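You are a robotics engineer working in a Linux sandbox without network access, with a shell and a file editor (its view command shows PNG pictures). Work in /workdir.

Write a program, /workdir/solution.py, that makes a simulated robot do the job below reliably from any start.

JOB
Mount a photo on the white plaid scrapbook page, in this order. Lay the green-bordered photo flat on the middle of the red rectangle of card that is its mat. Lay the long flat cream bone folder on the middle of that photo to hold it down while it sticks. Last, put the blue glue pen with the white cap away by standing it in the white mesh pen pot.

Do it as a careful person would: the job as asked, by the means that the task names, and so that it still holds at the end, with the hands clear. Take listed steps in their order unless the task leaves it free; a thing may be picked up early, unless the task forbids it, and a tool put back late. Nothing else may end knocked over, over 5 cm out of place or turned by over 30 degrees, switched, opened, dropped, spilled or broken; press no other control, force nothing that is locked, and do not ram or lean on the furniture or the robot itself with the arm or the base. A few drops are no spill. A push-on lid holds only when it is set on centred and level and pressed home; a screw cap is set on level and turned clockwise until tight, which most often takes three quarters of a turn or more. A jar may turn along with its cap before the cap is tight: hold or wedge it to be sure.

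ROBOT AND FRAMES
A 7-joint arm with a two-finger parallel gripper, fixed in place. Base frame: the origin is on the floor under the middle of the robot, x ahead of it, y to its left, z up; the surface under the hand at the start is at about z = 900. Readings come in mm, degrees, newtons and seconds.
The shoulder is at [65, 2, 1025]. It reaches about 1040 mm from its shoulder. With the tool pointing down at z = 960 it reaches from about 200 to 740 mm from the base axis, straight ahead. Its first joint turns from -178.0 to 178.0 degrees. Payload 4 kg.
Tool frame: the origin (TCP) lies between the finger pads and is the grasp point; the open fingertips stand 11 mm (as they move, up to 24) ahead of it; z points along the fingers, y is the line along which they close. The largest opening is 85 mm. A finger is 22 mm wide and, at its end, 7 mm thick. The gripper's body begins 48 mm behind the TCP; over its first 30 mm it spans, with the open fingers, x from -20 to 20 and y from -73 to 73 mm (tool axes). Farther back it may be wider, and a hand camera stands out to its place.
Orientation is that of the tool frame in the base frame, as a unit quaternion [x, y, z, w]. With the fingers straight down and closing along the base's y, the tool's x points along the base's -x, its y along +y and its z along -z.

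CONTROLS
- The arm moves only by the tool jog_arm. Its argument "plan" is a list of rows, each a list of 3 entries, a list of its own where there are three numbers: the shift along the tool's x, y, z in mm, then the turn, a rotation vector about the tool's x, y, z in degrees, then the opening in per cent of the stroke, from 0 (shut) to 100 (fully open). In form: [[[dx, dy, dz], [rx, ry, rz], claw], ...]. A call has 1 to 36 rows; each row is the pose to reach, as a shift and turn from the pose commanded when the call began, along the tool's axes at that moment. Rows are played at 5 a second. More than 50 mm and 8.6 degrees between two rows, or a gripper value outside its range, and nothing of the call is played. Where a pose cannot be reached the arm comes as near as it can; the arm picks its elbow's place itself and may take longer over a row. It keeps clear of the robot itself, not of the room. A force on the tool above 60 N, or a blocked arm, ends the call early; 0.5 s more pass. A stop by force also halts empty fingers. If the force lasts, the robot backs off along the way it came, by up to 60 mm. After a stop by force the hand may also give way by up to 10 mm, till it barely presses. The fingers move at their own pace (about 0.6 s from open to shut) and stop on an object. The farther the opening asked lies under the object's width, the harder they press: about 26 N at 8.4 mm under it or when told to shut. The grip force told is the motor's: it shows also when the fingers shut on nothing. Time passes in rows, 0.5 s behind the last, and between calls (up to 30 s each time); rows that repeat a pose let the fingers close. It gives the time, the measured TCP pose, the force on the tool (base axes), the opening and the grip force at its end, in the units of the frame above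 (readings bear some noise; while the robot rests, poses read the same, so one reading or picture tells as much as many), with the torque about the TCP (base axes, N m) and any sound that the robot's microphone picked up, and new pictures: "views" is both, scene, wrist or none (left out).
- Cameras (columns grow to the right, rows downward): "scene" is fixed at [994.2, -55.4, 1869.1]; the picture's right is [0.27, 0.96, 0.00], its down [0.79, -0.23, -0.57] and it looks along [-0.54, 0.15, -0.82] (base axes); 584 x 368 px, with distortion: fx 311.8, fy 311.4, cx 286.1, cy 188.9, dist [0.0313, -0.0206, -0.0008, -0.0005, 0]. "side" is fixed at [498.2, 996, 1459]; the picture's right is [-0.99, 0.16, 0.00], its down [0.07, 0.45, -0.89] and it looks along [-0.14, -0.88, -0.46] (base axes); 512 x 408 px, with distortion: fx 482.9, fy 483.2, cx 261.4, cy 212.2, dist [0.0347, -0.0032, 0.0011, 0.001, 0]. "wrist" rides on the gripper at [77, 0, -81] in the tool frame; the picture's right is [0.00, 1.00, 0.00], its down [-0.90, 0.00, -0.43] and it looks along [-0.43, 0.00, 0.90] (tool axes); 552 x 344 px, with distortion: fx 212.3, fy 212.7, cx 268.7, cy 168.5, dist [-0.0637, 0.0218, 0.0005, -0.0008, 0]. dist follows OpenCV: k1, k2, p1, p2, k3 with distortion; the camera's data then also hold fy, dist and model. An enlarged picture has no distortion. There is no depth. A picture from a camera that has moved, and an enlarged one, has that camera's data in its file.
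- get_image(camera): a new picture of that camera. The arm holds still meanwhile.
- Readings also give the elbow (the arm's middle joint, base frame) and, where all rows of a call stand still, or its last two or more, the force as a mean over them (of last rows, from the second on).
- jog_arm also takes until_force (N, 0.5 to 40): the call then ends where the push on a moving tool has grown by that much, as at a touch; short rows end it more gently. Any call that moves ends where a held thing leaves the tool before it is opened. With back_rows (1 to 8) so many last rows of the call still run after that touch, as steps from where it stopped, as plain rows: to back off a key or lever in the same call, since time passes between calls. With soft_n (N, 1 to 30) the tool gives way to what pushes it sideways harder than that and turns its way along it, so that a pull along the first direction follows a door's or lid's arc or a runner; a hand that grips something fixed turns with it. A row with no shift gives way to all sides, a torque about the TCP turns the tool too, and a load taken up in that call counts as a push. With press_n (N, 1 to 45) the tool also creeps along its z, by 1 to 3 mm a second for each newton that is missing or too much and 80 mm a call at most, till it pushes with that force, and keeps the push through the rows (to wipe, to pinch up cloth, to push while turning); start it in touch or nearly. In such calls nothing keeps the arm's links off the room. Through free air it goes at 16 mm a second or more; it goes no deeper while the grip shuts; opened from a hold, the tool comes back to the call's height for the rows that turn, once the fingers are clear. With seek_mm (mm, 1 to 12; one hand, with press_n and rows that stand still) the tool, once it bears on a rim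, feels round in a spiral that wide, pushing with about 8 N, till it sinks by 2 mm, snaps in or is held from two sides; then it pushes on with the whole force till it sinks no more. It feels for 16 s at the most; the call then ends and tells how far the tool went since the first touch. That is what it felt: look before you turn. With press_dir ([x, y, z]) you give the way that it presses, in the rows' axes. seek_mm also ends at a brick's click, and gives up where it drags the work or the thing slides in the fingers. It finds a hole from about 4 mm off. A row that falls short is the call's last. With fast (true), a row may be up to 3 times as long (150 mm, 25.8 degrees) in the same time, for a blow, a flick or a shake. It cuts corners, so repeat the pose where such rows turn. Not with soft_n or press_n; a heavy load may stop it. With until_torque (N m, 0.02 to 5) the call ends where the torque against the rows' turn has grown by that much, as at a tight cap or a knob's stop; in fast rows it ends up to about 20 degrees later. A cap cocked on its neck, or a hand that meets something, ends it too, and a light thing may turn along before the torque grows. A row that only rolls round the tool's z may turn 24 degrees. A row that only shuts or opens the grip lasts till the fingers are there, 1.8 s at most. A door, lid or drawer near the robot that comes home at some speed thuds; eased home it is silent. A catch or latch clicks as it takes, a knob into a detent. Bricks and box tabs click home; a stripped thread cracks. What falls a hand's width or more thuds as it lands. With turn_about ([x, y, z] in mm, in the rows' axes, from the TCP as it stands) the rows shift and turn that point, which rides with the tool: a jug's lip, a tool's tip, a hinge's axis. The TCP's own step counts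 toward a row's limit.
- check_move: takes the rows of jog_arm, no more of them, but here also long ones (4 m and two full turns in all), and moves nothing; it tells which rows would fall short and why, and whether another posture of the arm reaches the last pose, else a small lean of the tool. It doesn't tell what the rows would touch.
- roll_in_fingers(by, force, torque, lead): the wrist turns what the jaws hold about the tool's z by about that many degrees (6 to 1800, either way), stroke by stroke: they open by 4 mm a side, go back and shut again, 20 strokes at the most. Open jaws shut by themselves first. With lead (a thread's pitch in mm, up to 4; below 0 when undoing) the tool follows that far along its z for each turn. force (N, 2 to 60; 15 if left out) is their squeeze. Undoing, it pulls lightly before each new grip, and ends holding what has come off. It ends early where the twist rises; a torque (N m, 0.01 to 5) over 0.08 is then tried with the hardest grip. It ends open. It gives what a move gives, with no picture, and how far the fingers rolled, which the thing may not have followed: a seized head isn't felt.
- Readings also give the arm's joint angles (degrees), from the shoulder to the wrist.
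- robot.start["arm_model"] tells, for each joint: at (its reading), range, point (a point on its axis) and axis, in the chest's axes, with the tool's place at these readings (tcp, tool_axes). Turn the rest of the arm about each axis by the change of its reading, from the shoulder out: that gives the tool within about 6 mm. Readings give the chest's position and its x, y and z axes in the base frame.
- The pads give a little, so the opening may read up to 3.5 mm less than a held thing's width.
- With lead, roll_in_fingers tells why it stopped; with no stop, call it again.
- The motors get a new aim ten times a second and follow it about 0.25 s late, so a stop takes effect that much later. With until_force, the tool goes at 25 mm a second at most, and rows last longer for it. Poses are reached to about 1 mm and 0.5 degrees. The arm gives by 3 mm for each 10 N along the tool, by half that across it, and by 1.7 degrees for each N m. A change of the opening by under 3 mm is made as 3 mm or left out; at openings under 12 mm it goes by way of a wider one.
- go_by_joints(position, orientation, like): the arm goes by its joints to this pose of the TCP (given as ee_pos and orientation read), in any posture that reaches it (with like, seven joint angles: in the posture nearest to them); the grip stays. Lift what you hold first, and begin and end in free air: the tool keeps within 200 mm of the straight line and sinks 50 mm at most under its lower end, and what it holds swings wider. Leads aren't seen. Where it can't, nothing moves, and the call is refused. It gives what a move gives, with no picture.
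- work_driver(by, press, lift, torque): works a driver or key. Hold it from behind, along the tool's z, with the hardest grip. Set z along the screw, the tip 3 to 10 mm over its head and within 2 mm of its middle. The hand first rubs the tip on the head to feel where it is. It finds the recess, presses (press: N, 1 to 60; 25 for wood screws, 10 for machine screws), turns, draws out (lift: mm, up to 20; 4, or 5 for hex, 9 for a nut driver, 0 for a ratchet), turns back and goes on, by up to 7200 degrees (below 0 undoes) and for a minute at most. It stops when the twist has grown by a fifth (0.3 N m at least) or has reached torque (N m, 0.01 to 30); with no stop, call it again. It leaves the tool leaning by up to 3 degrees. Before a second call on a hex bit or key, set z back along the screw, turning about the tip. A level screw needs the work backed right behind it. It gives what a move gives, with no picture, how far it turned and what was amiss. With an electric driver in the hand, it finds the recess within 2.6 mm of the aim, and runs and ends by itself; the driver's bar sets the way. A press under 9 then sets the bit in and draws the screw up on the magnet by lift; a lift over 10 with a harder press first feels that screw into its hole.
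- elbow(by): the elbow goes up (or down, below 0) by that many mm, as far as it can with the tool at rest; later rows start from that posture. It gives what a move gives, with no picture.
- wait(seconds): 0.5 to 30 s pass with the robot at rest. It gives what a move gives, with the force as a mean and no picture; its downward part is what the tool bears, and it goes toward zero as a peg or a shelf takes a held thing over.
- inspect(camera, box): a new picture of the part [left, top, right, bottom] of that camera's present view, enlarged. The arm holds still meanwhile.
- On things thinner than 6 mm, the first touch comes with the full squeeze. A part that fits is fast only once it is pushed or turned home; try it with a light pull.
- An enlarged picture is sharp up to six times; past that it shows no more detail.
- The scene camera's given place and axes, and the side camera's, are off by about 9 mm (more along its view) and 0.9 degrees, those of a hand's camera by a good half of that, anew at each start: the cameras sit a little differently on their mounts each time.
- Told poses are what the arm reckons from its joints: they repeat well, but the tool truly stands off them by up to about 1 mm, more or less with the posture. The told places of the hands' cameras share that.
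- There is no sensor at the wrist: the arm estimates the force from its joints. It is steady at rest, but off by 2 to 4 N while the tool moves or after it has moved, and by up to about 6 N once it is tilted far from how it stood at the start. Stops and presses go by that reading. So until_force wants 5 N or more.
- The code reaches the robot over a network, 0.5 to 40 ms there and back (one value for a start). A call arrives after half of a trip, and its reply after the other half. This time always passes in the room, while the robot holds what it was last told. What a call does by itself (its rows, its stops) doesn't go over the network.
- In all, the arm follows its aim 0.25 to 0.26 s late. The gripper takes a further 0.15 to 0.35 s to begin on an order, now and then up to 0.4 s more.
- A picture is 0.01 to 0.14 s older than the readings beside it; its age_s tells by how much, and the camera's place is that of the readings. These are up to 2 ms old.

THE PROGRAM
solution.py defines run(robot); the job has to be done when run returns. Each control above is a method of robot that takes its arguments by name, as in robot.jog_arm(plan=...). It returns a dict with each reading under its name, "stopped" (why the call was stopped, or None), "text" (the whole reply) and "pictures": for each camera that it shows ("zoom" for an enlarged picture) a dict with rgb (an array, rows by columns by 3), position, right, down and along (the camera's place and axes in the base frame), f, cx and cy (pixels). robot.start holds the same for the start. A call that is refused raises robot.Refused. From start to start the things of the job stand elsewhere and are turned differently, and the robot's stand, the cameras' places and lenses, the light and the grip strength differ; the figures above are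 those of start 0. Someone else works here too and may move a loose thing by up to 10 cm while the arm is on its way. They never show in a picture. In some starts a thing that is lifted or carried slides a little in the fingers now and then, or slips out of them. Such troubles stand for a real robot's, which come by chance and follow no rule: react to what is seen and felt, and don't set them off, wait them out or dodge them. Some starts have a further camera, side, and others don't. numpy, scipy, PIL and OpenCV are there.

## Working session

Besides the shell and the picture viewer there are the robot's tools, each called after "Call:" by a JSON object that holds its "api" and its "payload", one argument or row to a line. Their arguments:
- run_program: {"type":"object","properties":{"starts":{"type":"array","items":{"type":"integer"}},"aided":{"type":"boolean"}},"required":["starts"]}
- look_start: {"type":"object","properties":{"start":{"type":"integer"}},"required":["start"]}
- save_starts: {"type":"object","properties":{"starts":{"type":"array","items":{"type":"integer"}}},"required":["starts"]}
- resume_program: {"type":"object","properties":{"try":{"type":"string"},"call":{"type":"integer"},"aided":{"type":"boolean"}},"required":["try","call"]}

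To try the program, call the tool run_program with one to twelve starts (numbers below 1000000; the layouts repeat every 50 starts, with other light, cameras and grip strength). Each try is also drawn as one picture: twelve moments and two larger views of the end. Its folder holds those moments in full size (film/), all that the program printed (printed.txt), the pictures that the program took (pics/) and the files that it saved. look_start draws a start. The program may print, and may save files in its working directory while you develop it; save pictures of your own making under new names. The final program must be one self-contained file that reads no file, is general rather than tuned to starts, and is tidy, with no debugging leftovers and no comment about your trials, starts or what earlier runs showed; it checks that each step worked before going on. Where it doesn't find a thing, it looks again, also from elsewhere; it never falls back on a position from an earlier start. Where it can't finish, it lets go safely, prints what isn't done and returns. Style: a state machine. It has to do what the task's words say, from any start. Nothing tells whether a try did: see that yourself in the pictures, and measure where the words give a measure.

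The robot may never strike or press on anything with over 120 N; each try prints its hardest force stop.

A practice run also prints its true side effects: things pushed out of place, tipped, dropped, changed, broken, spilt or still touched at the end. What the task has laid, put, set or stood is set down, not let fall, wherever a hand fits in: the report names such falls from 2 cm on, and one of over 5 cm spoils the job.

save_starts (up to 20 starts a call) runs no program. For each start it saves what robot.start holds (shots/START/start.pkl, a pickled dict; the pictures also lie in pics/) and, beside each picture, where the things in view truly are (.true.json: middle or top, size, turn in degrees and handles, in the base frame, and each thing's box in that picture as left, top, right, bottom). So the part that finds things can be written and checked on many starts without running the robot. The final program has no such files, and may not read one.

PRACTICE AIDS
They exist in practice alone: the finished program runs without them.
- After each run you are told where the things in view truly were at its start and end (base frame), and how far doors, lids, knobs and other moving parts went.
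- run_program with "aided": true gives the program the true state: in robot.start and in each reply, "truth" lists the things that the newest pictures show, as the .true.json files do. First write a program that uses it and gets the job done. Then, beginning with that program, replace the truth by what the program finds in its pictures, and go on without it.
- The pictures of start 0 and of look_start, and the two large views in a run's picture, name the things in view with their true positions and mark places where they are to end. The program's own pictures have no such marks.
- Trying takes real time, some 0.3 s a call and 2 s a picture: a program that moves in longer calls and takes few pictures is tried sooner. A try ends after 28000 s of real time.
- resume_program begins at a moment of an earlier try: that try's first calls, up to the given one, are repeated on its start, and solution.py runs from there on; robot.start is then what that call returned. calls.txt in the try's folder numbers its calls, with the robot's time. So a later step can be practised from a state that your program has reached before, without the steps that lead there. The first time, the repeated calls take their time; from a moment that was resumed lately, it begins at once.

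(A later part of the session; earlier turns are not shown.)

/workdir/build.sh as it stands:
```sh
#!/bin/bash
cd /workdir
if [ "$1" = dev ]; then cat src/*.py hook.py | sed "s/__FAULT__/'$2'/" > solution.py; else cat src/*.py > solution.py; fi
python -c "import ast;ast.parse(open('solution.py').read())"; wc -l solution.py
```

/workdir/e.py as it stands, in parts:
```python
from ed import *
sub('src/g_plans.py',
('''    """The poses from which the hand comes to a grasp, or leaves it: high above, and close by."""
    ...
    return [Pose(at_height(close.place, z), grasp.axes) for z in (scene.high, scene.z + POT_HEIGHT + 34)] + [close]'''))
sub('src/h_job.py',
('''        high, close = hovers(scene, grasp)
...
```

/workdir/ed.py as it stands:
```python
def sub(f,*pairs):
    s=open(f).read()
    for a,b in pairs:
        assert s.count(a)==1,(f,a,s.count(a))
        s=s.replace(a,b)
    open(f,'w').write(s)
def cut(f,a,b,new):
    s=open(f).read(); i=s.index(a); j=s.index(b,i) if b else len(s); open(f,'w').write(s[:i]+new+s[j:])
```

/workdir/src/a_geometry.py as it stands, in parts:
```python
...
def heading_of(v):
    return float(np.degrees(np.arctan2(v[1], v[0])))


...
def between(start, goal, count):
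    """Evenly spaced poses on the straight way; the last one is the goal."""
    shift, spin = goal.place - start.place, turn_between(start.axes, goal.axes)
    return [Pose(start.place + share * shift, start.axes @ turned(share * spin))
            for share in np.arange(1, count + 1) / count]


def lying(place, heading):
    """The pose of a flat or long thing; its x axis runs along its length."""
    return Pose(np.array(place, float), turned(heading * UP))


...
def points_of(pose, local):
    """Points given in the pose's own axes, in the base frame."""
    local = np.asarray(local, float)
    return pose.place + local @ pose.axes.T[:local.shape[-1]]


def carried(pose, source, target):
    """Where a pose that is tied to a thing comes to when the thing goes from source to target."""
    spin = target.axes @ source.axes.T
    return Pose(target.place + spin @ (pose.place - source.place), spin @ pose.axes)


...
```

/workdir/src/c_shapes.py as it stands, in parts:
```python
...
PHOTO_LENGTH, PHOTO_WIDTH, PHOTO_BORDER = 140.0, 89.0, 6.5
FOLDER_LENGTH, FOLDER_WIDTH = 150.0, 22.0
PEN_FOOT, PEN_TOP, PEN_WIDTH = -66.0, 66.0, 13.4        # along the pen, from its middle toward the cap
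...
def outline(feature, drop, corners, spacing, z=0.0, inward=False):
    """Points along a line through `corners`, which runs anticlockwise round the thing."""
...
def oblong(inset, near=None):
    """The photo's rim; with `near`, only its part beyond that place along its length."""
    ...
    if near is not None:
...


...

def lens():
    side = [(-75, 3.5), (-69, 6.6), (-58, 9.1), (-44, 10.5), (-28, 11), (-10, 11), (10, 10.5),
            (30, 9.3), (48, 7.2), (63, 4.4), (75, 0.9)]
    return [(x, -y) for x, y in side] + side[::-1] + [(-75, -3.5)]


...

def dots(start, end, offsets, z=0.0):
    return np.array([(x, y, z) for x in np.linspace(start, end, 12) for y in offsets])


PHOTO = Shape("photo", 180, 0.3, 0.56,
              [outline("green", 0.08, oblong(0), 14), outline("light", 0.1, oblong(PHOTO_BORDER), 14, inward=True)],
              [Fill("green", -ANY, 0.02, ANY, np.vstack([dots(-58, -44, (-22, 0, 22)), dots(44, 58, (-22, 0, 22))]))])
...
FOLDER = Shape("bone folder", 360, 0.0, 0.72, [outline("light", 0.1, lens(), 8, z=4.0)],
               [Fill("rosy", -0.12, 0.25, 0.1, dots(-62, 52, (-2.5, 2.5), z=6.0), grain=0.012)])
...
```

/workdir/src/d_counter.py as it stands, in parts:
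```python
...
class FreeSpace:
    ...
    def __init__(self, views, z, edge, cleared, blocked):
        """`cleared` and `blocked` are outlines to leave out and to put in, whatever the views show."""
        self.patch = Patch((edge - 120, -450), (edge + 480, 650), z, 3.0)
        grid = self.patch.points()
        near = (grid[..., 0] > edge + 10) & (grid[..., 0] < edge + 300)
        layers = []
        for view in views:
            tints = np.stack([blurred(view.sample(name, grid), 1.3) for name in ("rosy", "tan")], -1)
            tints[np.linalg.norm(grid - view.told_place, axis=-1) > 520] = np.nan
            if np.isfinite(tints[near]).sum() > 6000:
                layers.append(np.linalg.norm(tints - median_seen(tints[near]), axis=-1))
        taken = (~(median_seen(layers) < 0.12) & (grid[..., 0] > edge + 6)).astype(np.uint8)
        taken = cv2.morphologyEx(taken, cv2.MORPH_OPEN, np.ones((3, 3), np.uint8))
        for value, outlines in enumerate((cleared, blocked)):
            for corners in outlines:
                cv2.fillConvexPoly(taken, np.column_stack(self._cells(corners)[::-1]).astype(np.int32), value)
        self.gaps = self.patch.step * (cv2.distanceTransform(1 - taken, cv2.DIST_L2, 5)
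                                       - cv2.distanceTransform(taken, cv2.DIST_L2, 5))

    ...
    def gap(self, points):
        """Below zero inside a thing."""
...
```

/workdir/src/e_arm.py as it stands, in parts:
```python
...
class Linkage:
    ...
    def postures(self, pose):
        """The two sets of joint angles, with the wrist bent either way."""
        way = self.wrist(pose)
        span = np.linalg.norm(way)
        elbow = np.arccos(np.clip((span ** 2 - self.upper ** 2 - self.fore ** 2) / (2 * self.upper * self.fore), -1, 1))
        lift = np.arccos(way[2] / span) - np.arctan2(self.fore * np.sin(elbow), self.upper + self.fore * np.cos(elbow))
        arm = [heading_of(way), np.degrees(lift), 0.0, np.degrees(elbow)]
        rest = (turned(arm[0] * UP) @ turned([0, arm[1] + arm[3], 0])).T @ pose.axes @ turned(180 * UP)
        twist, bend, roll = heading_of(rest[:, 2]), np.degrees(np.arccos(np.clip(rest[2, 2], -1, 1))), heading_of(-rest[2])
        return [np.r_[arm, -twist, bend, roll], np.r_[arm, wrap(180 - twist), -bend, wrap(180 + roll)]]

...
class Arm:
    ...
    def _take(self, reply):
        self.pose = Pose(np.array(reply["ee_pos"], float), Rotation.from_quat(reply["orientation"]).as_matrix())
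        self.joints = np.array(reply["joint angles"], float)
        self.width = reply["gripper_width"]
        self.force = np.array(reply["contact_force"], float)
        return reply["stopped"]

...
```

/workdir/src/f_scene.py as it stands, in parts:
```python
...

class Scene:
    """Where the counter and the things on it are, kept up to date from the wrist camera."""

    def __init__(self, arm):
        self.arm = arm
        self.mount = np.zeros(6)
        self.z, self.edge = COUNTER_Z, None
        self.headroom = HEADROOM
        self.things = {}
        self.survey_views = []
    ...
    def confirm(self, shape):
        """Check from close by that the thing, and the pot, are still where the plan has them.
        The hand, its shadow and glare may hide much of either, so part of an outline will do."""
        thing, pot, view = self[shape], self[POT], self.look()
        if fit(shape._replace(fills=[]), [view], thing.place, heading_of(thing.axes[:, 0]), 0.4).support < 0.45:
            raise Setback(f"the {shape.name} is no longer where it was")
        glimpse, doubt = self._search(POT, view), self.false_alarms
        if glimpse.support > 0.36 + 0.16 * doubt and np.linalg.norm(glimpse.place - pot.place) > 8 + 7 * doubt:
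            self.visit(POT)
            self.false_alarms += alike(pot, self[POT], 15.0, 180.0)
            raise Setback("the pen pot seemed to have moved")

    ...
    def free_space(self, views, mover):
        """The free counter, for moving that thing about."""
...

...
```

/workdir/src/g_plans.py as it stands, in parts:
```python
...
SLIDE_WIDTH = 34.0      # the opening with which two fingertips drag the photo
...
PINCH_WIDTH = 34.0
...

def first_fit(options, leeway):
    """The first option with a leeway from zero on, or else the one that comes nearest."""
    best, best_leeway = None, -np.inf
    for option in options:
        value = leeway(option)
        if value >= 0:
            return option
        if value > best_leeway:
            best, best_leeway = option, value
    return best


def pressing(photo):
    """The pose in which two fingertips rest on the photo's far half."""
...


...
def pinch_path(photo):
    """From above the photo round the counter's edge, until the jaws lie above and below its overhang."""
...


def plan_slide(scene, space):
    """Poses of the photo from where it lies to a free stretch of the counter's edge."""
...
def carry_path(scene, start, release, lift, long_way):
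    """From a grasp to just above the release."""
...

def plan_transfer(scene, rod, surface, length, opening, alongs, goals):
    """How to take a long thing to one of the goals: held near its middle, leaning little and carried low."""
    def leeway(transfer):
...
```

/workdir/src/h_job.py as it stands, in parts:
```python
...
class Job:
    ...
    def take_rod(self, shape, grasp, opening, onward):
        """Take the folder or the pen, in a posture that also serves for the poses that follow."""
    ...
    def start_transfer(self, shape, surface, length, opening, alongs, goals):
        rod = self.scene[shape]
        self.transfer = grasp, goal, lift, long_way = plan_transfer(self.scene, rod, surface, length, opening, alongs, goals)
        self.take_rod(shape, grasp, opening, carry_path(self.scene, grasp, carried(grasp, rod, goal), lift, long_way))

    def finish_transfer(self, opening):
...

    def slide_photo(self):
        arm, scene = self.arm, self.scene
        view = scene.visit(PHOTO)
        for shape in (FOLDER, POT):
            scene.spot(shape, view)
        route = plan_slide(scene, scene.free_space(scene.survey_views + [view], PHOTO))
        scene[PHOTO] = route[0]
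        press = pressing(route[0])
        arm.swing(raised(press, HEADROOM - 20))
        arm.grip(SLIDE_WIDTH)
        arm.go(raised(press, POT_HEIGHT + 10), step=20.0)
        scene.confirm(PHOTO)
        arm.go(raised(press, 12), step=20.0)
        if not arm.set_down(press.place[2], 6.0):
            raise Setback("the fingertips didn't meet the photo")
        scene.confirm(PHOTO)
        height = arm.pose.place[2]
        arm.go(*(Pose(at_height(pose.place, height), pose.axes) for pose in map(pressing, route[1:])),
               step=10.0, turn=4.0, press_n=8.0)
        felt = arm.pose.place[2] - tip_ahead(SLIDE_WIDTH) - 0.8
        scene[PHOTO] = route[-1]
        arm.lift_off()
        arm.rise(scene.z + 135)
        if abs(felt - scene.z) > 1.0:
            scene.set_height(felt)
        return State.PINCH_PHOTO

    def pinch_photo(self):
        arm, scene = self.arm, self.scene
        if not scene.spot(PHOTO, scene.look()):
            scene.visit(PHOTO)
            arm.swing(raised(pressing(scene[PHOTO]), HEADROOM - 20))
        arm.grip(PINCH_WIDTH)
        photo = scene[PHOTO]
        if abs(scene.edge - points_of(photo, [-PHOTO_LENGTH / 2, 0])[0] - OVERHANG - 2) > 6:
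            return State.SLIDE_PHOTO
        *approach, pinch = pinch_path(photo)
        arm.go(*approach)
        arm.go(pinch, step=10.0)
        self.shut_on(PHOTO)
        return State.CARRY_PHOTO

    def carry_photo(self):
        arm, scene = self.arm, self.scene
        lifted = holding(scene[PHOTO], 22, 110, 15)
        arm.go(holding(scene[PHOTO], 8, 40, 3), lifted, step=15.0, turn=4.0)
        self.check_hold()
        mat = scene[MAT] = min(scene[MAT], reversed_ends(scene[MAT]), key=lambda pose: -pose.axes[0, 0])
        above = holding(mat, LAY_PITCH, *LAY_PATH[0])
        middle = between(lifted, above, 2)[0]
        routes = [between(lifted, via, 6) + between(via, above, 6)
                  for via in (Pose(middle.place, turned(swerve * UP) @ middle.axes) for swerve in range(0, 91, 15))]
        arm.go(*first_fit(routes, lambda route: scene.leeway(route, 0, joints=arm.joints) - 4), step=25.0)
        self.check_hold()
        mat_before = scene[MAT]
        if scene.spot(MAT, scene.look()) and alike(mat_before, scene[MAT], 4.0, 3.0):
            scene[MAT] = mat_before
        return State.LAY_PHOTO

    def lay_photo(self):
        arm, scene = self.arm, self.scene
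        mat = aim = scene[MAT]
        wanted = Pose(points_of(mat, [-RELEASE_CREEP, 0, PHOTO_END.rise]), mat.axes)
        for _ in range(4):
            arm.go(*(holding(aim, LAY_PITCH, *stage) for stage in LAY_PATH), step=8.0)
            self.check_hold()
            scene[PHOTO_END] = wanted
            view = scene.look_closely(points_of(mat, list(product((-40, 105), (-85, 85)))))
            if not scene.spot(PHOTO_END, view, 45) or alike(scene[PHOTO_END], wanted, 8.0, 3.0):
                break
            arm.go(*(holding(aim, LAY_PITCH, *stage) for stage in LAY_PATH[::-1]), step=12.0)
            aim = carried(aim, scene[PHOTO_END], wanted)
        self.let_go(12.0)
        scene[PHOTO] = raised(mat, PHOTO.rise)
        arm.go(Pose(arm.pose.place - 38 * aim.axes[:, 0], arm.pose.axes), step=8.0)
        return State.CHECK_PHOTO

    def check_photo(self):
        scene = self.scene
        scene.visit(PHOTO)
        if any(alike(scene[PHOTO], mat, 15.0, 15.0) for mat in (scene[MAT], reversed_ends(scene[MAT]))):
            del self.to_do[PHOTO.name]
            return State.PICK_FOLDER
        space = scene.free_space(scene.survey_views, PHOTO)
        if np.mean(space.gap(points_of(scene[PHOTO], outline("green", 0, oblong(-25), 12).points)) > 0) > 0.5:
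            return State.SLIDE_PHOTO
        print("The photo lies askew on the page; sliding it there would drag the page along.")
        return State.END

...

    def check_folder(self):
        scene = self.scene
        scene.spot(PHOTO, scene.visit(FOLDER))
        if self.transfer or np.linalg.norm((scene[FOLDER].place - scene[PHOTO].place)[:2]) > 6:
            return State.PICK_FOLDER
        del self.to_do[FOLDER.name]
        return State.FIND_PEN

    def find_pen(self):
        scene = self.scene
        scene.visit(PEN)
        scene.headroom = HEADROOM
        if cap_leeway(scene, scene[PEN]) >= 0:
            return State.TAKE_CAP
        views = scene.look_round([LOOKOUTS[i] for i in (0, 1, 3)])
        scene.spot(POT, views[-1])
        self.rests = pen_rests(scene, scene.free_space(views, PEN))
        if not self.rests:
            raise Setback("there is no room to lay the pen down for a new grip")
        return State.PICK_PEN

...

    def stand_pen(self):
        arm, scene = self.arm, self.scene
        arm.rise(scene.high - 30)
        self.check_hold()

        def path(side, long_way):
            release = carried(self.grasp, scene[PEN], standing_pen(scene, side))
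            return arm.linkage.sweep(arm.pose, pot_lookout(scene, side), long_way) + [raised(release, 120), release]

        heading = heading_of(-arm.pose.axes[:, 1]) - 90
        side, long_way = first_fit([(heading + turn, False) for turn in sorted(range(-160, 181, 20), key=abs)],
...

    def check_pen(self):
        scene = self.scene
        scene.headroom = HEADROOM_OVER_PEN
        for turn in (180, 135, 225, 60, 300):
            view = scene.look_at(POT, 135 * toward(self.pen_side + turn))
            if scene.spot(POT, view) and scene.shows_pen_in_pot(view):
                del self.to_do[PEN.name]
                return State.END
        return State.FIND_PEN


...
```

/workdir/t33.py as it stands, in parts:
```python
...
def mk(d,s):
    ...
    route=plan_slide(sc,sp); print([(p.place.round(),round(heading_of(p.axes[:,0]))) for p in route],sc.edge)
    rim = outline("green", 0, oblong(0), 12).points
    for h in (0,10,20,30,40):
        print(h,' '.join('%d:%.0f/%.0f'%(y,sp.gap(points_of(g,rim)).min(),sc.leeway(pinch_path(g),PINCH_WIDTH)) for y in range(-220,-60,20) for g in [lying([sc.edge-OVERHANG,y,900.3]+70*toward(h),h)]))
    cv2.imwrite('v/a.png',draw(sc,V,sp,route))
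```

View /workdir/v/a.png

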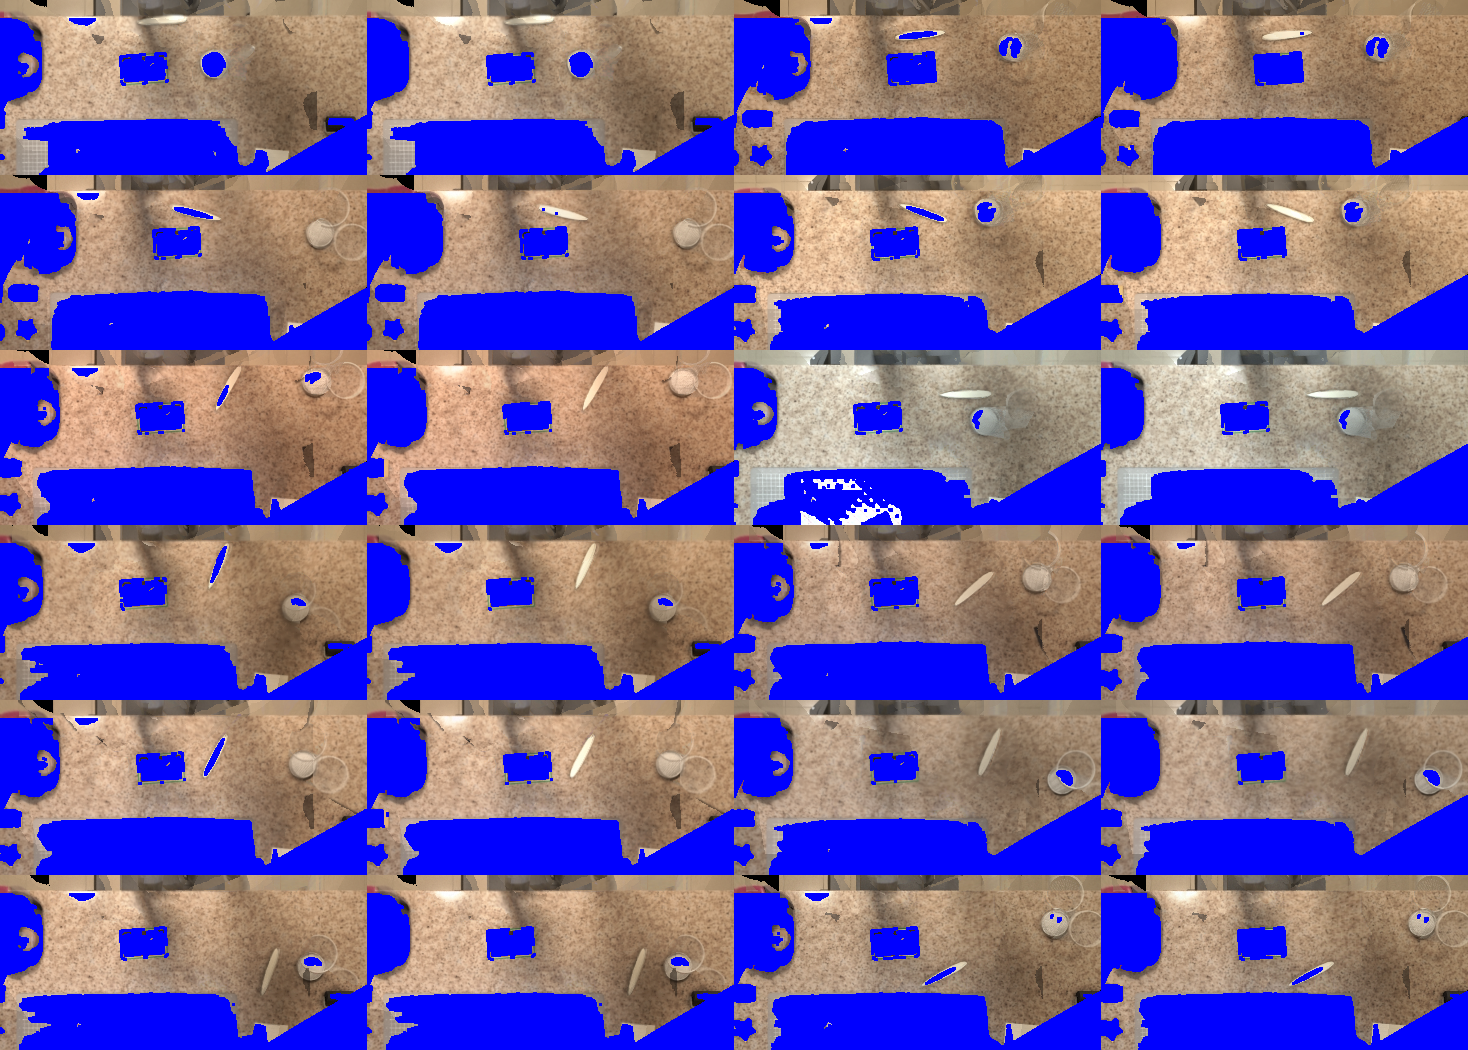

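```bash
cd /workdir && cat > /tmp/e2.py <<'EOF'
import sys; sys.path.insert(0,'/workdir')
from ed import *
sub('src/d_counter.py',
('''        taken = cv2.morphologyEx(taken, cv2.MORPH_OPEN, np.ones((3, 3), np.uint8))
''','''        taken = cv2.morphologyEx(taken, cv2.MORPH_OPEN, np.ones((3, 3), np.uint8))
        regions = cv2.connectedComponents(1 - taken, connectivity=4)[1]
        taken = (regions != regions[0, 0]).astype(np.uint8)     # what is cut off from the edge is part of a thing
'''))
sub('src/g_plans.py',
('''    rim = outline("green", 0, oblong(0), 12).points

    def crowding(photos):
        cost = 0.0
        for photo in photos:
            press = pressing(photo)
            cost += max(0.0, 20 - space.gap(points_of(photo, rim)).min()) ** 2
            cost += max(0.0, -scene.leeway([press], SLIDE_WIDTH)) ** 2
        return cost
''','''    rim, folder = outline("green", 0, oblong(0), 12).points, points_of(scene[FOLDER], lens())

    def crowding(photos):
        cost = 0.0
        for photo in photos:
            beside = np.abs((folder - photo.place) @ photo.axes[:, :2]) - [PHOTO_LENGTH / 2, PHOTO_WIDTH / 2]
            cost += max(0.0, 15 - beside.max(1).min()) ** 2 * 10
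            cost += max(0.0, 20 - space.gap(points_of(photo, rim)).min()) ** 2
            cost += max(0.0, -scene.leeway([pressing(photo)], SLIDE_WIDTH)) ** 2
        return cost
'''))
EOF
python /tmp/e2.py; cat > t35.py <<'EOF'
from t33 import *
import warnings; warnings.simplefilter('ignore')
def ev(sc,V,tag):
    sp=sc.free_space(V[:5]+[V[6]],PHOTO); route=plan_slide(sc,sp)
    fo=points_of(sc[FOLDER],lens()); path=[route[0]]+[p for a,b in zip(route,route[1:]) for p in between(a,b,25)]
    g=[(np.abs((fo-p.place)@p.axes[:,:2])-[70,44.5]).max(1).min() for p in path]
    rim = outline("green", 0, oblong(0), 12).points
    G=route[-1]
    print(tag,'goal y %.0f h %.0f'%((G.place-70*G.axes[:,0])[1],heading_of(G.axes[:,0])),'folder gap start %.0f min %.0f'%(g[0],min(g)),'space min %.0f'%min(sp.gap(points_of(p,rim)).min() for p in path),'pinch leeway %.0f'%sc.leeway(pinch_path(G),PINCH_WIDTH),'press %.0f'%min(sc.leeway([pressing(p)],SLIDE_WIDTH) for p in path))
for d in ['016_start4','015_start30','015_start38','015_start34','017_start15','013_start20']:
    s=int(d.split('start')[1])%50; sc,V=mk('runs/'+d,s); ev(sc,V,d)
for d in ('016_start4','015_start31'):
  s=int(d.split('start')[1])%50; sc,V=mk('runs/'+d,s)
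  for f,h in (((178,7),90),((178,7),-90),((220,-10),90),((210,20),60),((200,-10),100)):
    sc[FOLDER]=lying([*f,900],h); ev(sc,V,(d,f,h))
EOF
time python t35.py
```

```text
016_start4 goal y -220 h 20 folder gap start 82 min 58 space min -12 pinch leeway 10 press 10
015_start30 goal y -110 h 30 folder gap start 42 min 30 space min 16 pinch leeway 10 press 0
015_start38 goal y -100 h 40 folder gap start 19 min 19 space min 26 pinch leeway 8 press -2
015_start34 goal y -120 h 30 folder gap start 28 min 26 space min 26 pinch leeway 12 press 6
017_start15 goal y -220 h 20 folder gap start 8 min 8 space min 9 pinch leeway 14 press 16
013_start20 goal y -110 h 30 folder gap start 25 min 25 space min 16 pinch leeway 10 press 0
('016_start4', (178, 7), 90) goal y -220 h 20 folder gap start 84 min 41 space min -12 pinch leeway 10 press 10
('016_start4', (178, 7), -90) goal y -220 h 20 folder gap start 82 min 42 space min -12 pinch leeway 10 press 10
('016_start4', (220, -10), 90) goal y -220 h 20 folder gap start 43 min 17 space min -12 pinch leeway 10 press 10
('016_start4', (210, 20), 60) goal y -220 h 20 folder gap start 27 min 27 space min -12 pinch leeway 10 press 10
('016_start4', (200, -10), 100) goal y -220 h 20 folder gap start 59 min 15 space min -9 pinch leeway 10 press 10
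('015_start31', (178, 7), 90) goal y -230 h 30 folder gap start 84 min 31 space min -12 pinch leeway 3 press 8
('015_start31', (178, 7), -90) goal y -230 h 30 folder gap start 82 min 33 space min -12 pinch leeway 3 press 8
('015_start31', (220, -10), 90) goal y -230 h 30 folder gap start 43 min 16 space min -15 pinch leeway 3 press 9
('015_start31', (210, 20), 60) goal y -230 h 30 folder gap start 27 min 26 space min -12 pinch leeway 3 press 8
('015_start31', (200, -10), 100) goal y -230 h 30 folder gap start 59 min 22 space min -15 pinch leeway 3 press 9
real	0m19.273s
user	0m18.970s
sys	0m0.440s
```

```bash
cd /workdir && for d in runs/01[0-9]* runs/02*; do awk -v d=$d '/^[A-Z]/{s=$1} s=="SLIDE_PHOTO" && index($0,"truth moved green"){print $11}' $d/log.txt 2>/dev/null; done | tr -d ',' | sort -n | tr '\n' ' '; echo; grep -A12 -m1 "^PINCH_PHOTO" runs/017_start15/log.txt | cut -c1-150; ls runs/017_start15/film
```

```text
-198.0 -177.0 -144.0 -104.0 -96.0 -86.0 -85.0 -85.0 -85.0 -85.0 -85.0 -85.0 -85.0 -84.0 -84.0 -84.0 -84.0 -84.0 -84.0 -83.0 -83.0 -83.0 -83.0 -83.0 -83.0 -83.0 -83.0 -83.0 -83.0 -83.0 -82.0 -82.0 -77.0 -76.0 -76.0 -75.0 -75.0 -75.0 -75.0 -75.0 -75.0 -74.0 -74.0 -74.0 -74.0 -74.0 -74.0 -74.0 -74.0 -73.0 -73.0 -73.0 -73.0 -73.0 -73.0 -73.0 -73.0 -73.0 -72.0 -72.0 -72.0 -71.0 -55.0 -54.0 -53.0 -53.0 -51.0 -46.0 
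PINCH_PHOTO
  #25 get_image
     find photo 1 [244.6, -197.0, 900.3] 19.5 s0.74 err -1.4 0.0 -0.1
  #26 jog_a15 t66 [125.8, -239.0, 900.2] F [1.9, -3.9, 4.1] w 34.5 q [-111, 64, 16, 110, -41, 104, 97]  
  #27 jog_a5 t67 [172.8, -222.7, 900.2] F [1.4, -3.5, 3.4] w 34.5 q [-108, 63, 14, 117, -45, 98, 99]  
  #28 jog_a2 t69 [172.7, -222.9, 900.1] F [2.1, -3.3, 3.9] w 1.6 q [-108, 63, 14, 117, -45, 98, 99]  
CARRY_PHOTO
     truth moved green matted photo [246.0, -198.0, 900.0] -> [255.0, -194.0, 986.0] None None
  #29 jog_a9 t71 [188.7, -216.4, 1019.5] F [0.9, -3.2, 3.5] w 1.6 q [-97, 26, 23, 124, -43, 97, 76]  
     truth moved green matted photo [255.0, -194.0, 986.0] -> [745.0, -1.0, 979.0] None None
  #30 jog_a24 t77 [688.5, -27.2, 1024.6] F [1.3, -3.5, 3.0] w 1.6 q [-25, 26, -7, 105, -86, 33, 27]  
  #31 get_image
     find red mat 1 [733.1, -4.4, 903.4] 26.3 s0.98 err -1.9 0.6 -0.0
00_0s.png
01_14s.png
02_44s.png
03_58s.png
04_77s.png
05_87s.png
06_112s.png
07_126s.png
08_150s.png
09_172s.png
10_207s.png
11_218s.png
```

```bash
cd /workdir && cat > /tmp/e3.py <<'EOF'
import sys; sys.path.insert(0,'/workdir')
from ed import *
sub('src/c_shapes.py',('FOLDER_LENGTH, FOLDER_WIDTH = 150.0, 22.0','FOLDER_LENGTH = 150.0'),
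('def lens():\n','def lens():\n    """The bone folder\'s rim, from its round end to its point and back."""\n'),
('def dots(start, end, offsets, z=0.0):\n','def dots(start, end, offsets, z=0.0):\n    """Rows of points along a shape\'s length."""\n'))
sub('src/e_arm.py',('''        self.force = np.array(reply["contact_force"], float)\n''',''),
('''        twist, bend, roll = heading_of(rest[:, 2]), np.degrees(np.arccos(np.clip(rest[2, 2], -1, 1))), heading_of(-rest[2])
''','''        twist, roll = heading_of(rest[:, 2]), heading_of(-rest[2])
        bend = np.degrees(np.arccos(np.clip(rest[2, 2], -1, 1)))
'''))
ff='''def first_fit(options, leeway):
    """The first option with a leeway from zero on, or else the one that comes nearest."""
    best, best_leeway = None, -np.inf
    for option in options:
        value = leeway(option)
        if value >= 0:
            return option
        if value > best_leeway:
            best, best_leeway = option, value
    return best


'''
sub('src/g_plans.py',(ff,''))
sub('src/f_scene.py',('class Scene:\n',ff+'class Scene:\n'),
('''        The hand, its shadow and glare may hide much of either, so part of an outline will do."""
''','''        The hand, its shadow and glare may hide much of either, so part of an outline will do;
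        after each false alarm the pot has to show more plainly."""
'''))
sub('src/h_job.py',
('''        rod = self.scene[shape]
        self.transfer = grasp, goal, lift, long_way = plan_transfer(self.scene, rod, surface, length, opening, alongs, goals)
        self.take_rod(shape, grasp, opening, carry_path(self.scene, grasp, carried(grasp, rod, goal), lift, long_way))
''','''        """Plan the way to one of the goals, and take the thing up."""
        scene, rod = self.scene, self.scene[shape]
        self.transfer = plan_transfer(scene, rod, surface, length, opening, alongs, goals)
        grasp, goal, lift, long_way = self.transfer
        self.take_rod(shape, grasp, opening, carry_path(scene, grasp, carried(grasp, rod, goal), lift, long_way))
'''),
('''    def slide_photo(self):
''','''    def slide_photo(self):
        """Drag the photo with two fingertips until one end juts out over the counter's edge."""
'''),
('''    def pinch_photo(self):
''','''    def pinch_photo(self):
        """See that the overhang is right, and take it by its faces."""
'''),
('''    def carry_photo(self):
''','''    def carry_photo(self):
        """Bring the photo over the mat, and see that the mat is still there."""
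'''),
('''    def lay_photo(self):
''','''    def lay_photo(self):
        """Lower the photo, far end first, correct it by sight, and draw the fingers out from its near end."""
'''),
('''    def check_photo(self):
''','''    def check_photo(self):
        """Go on if the photo is on the mat; begin again if it lies on the bare counter."""
'''),
('''    def check_folder(self):
''','''    def check_folder(self):
        """Go on only if the folder was set down, not dropped, and lies on the photo's middle."""
'''),
('''    def find_pen(self):
''','''    def find_pen(self):
        """Take the pen by its cap where the arm can; else move it to where it can."""
'''),
('''    def stand_pen(self):
''','''    def stand_pen(self):
        """Turn the pen upright, check the pen and the pot by sight, and lower it to the pot's floor."""
'''),
('''    def check_pen(self):
''','''    def check_pen(self):
        """Look into the pot from several sides; if the pen isn't there, go and find it."""
'''))
EOF
python /tmp/e3.py; awk 'length>120{print FILENAME": "FNR": "length}' src/*.py; ./build.sh dev
```

```text
1503 solution.py
```

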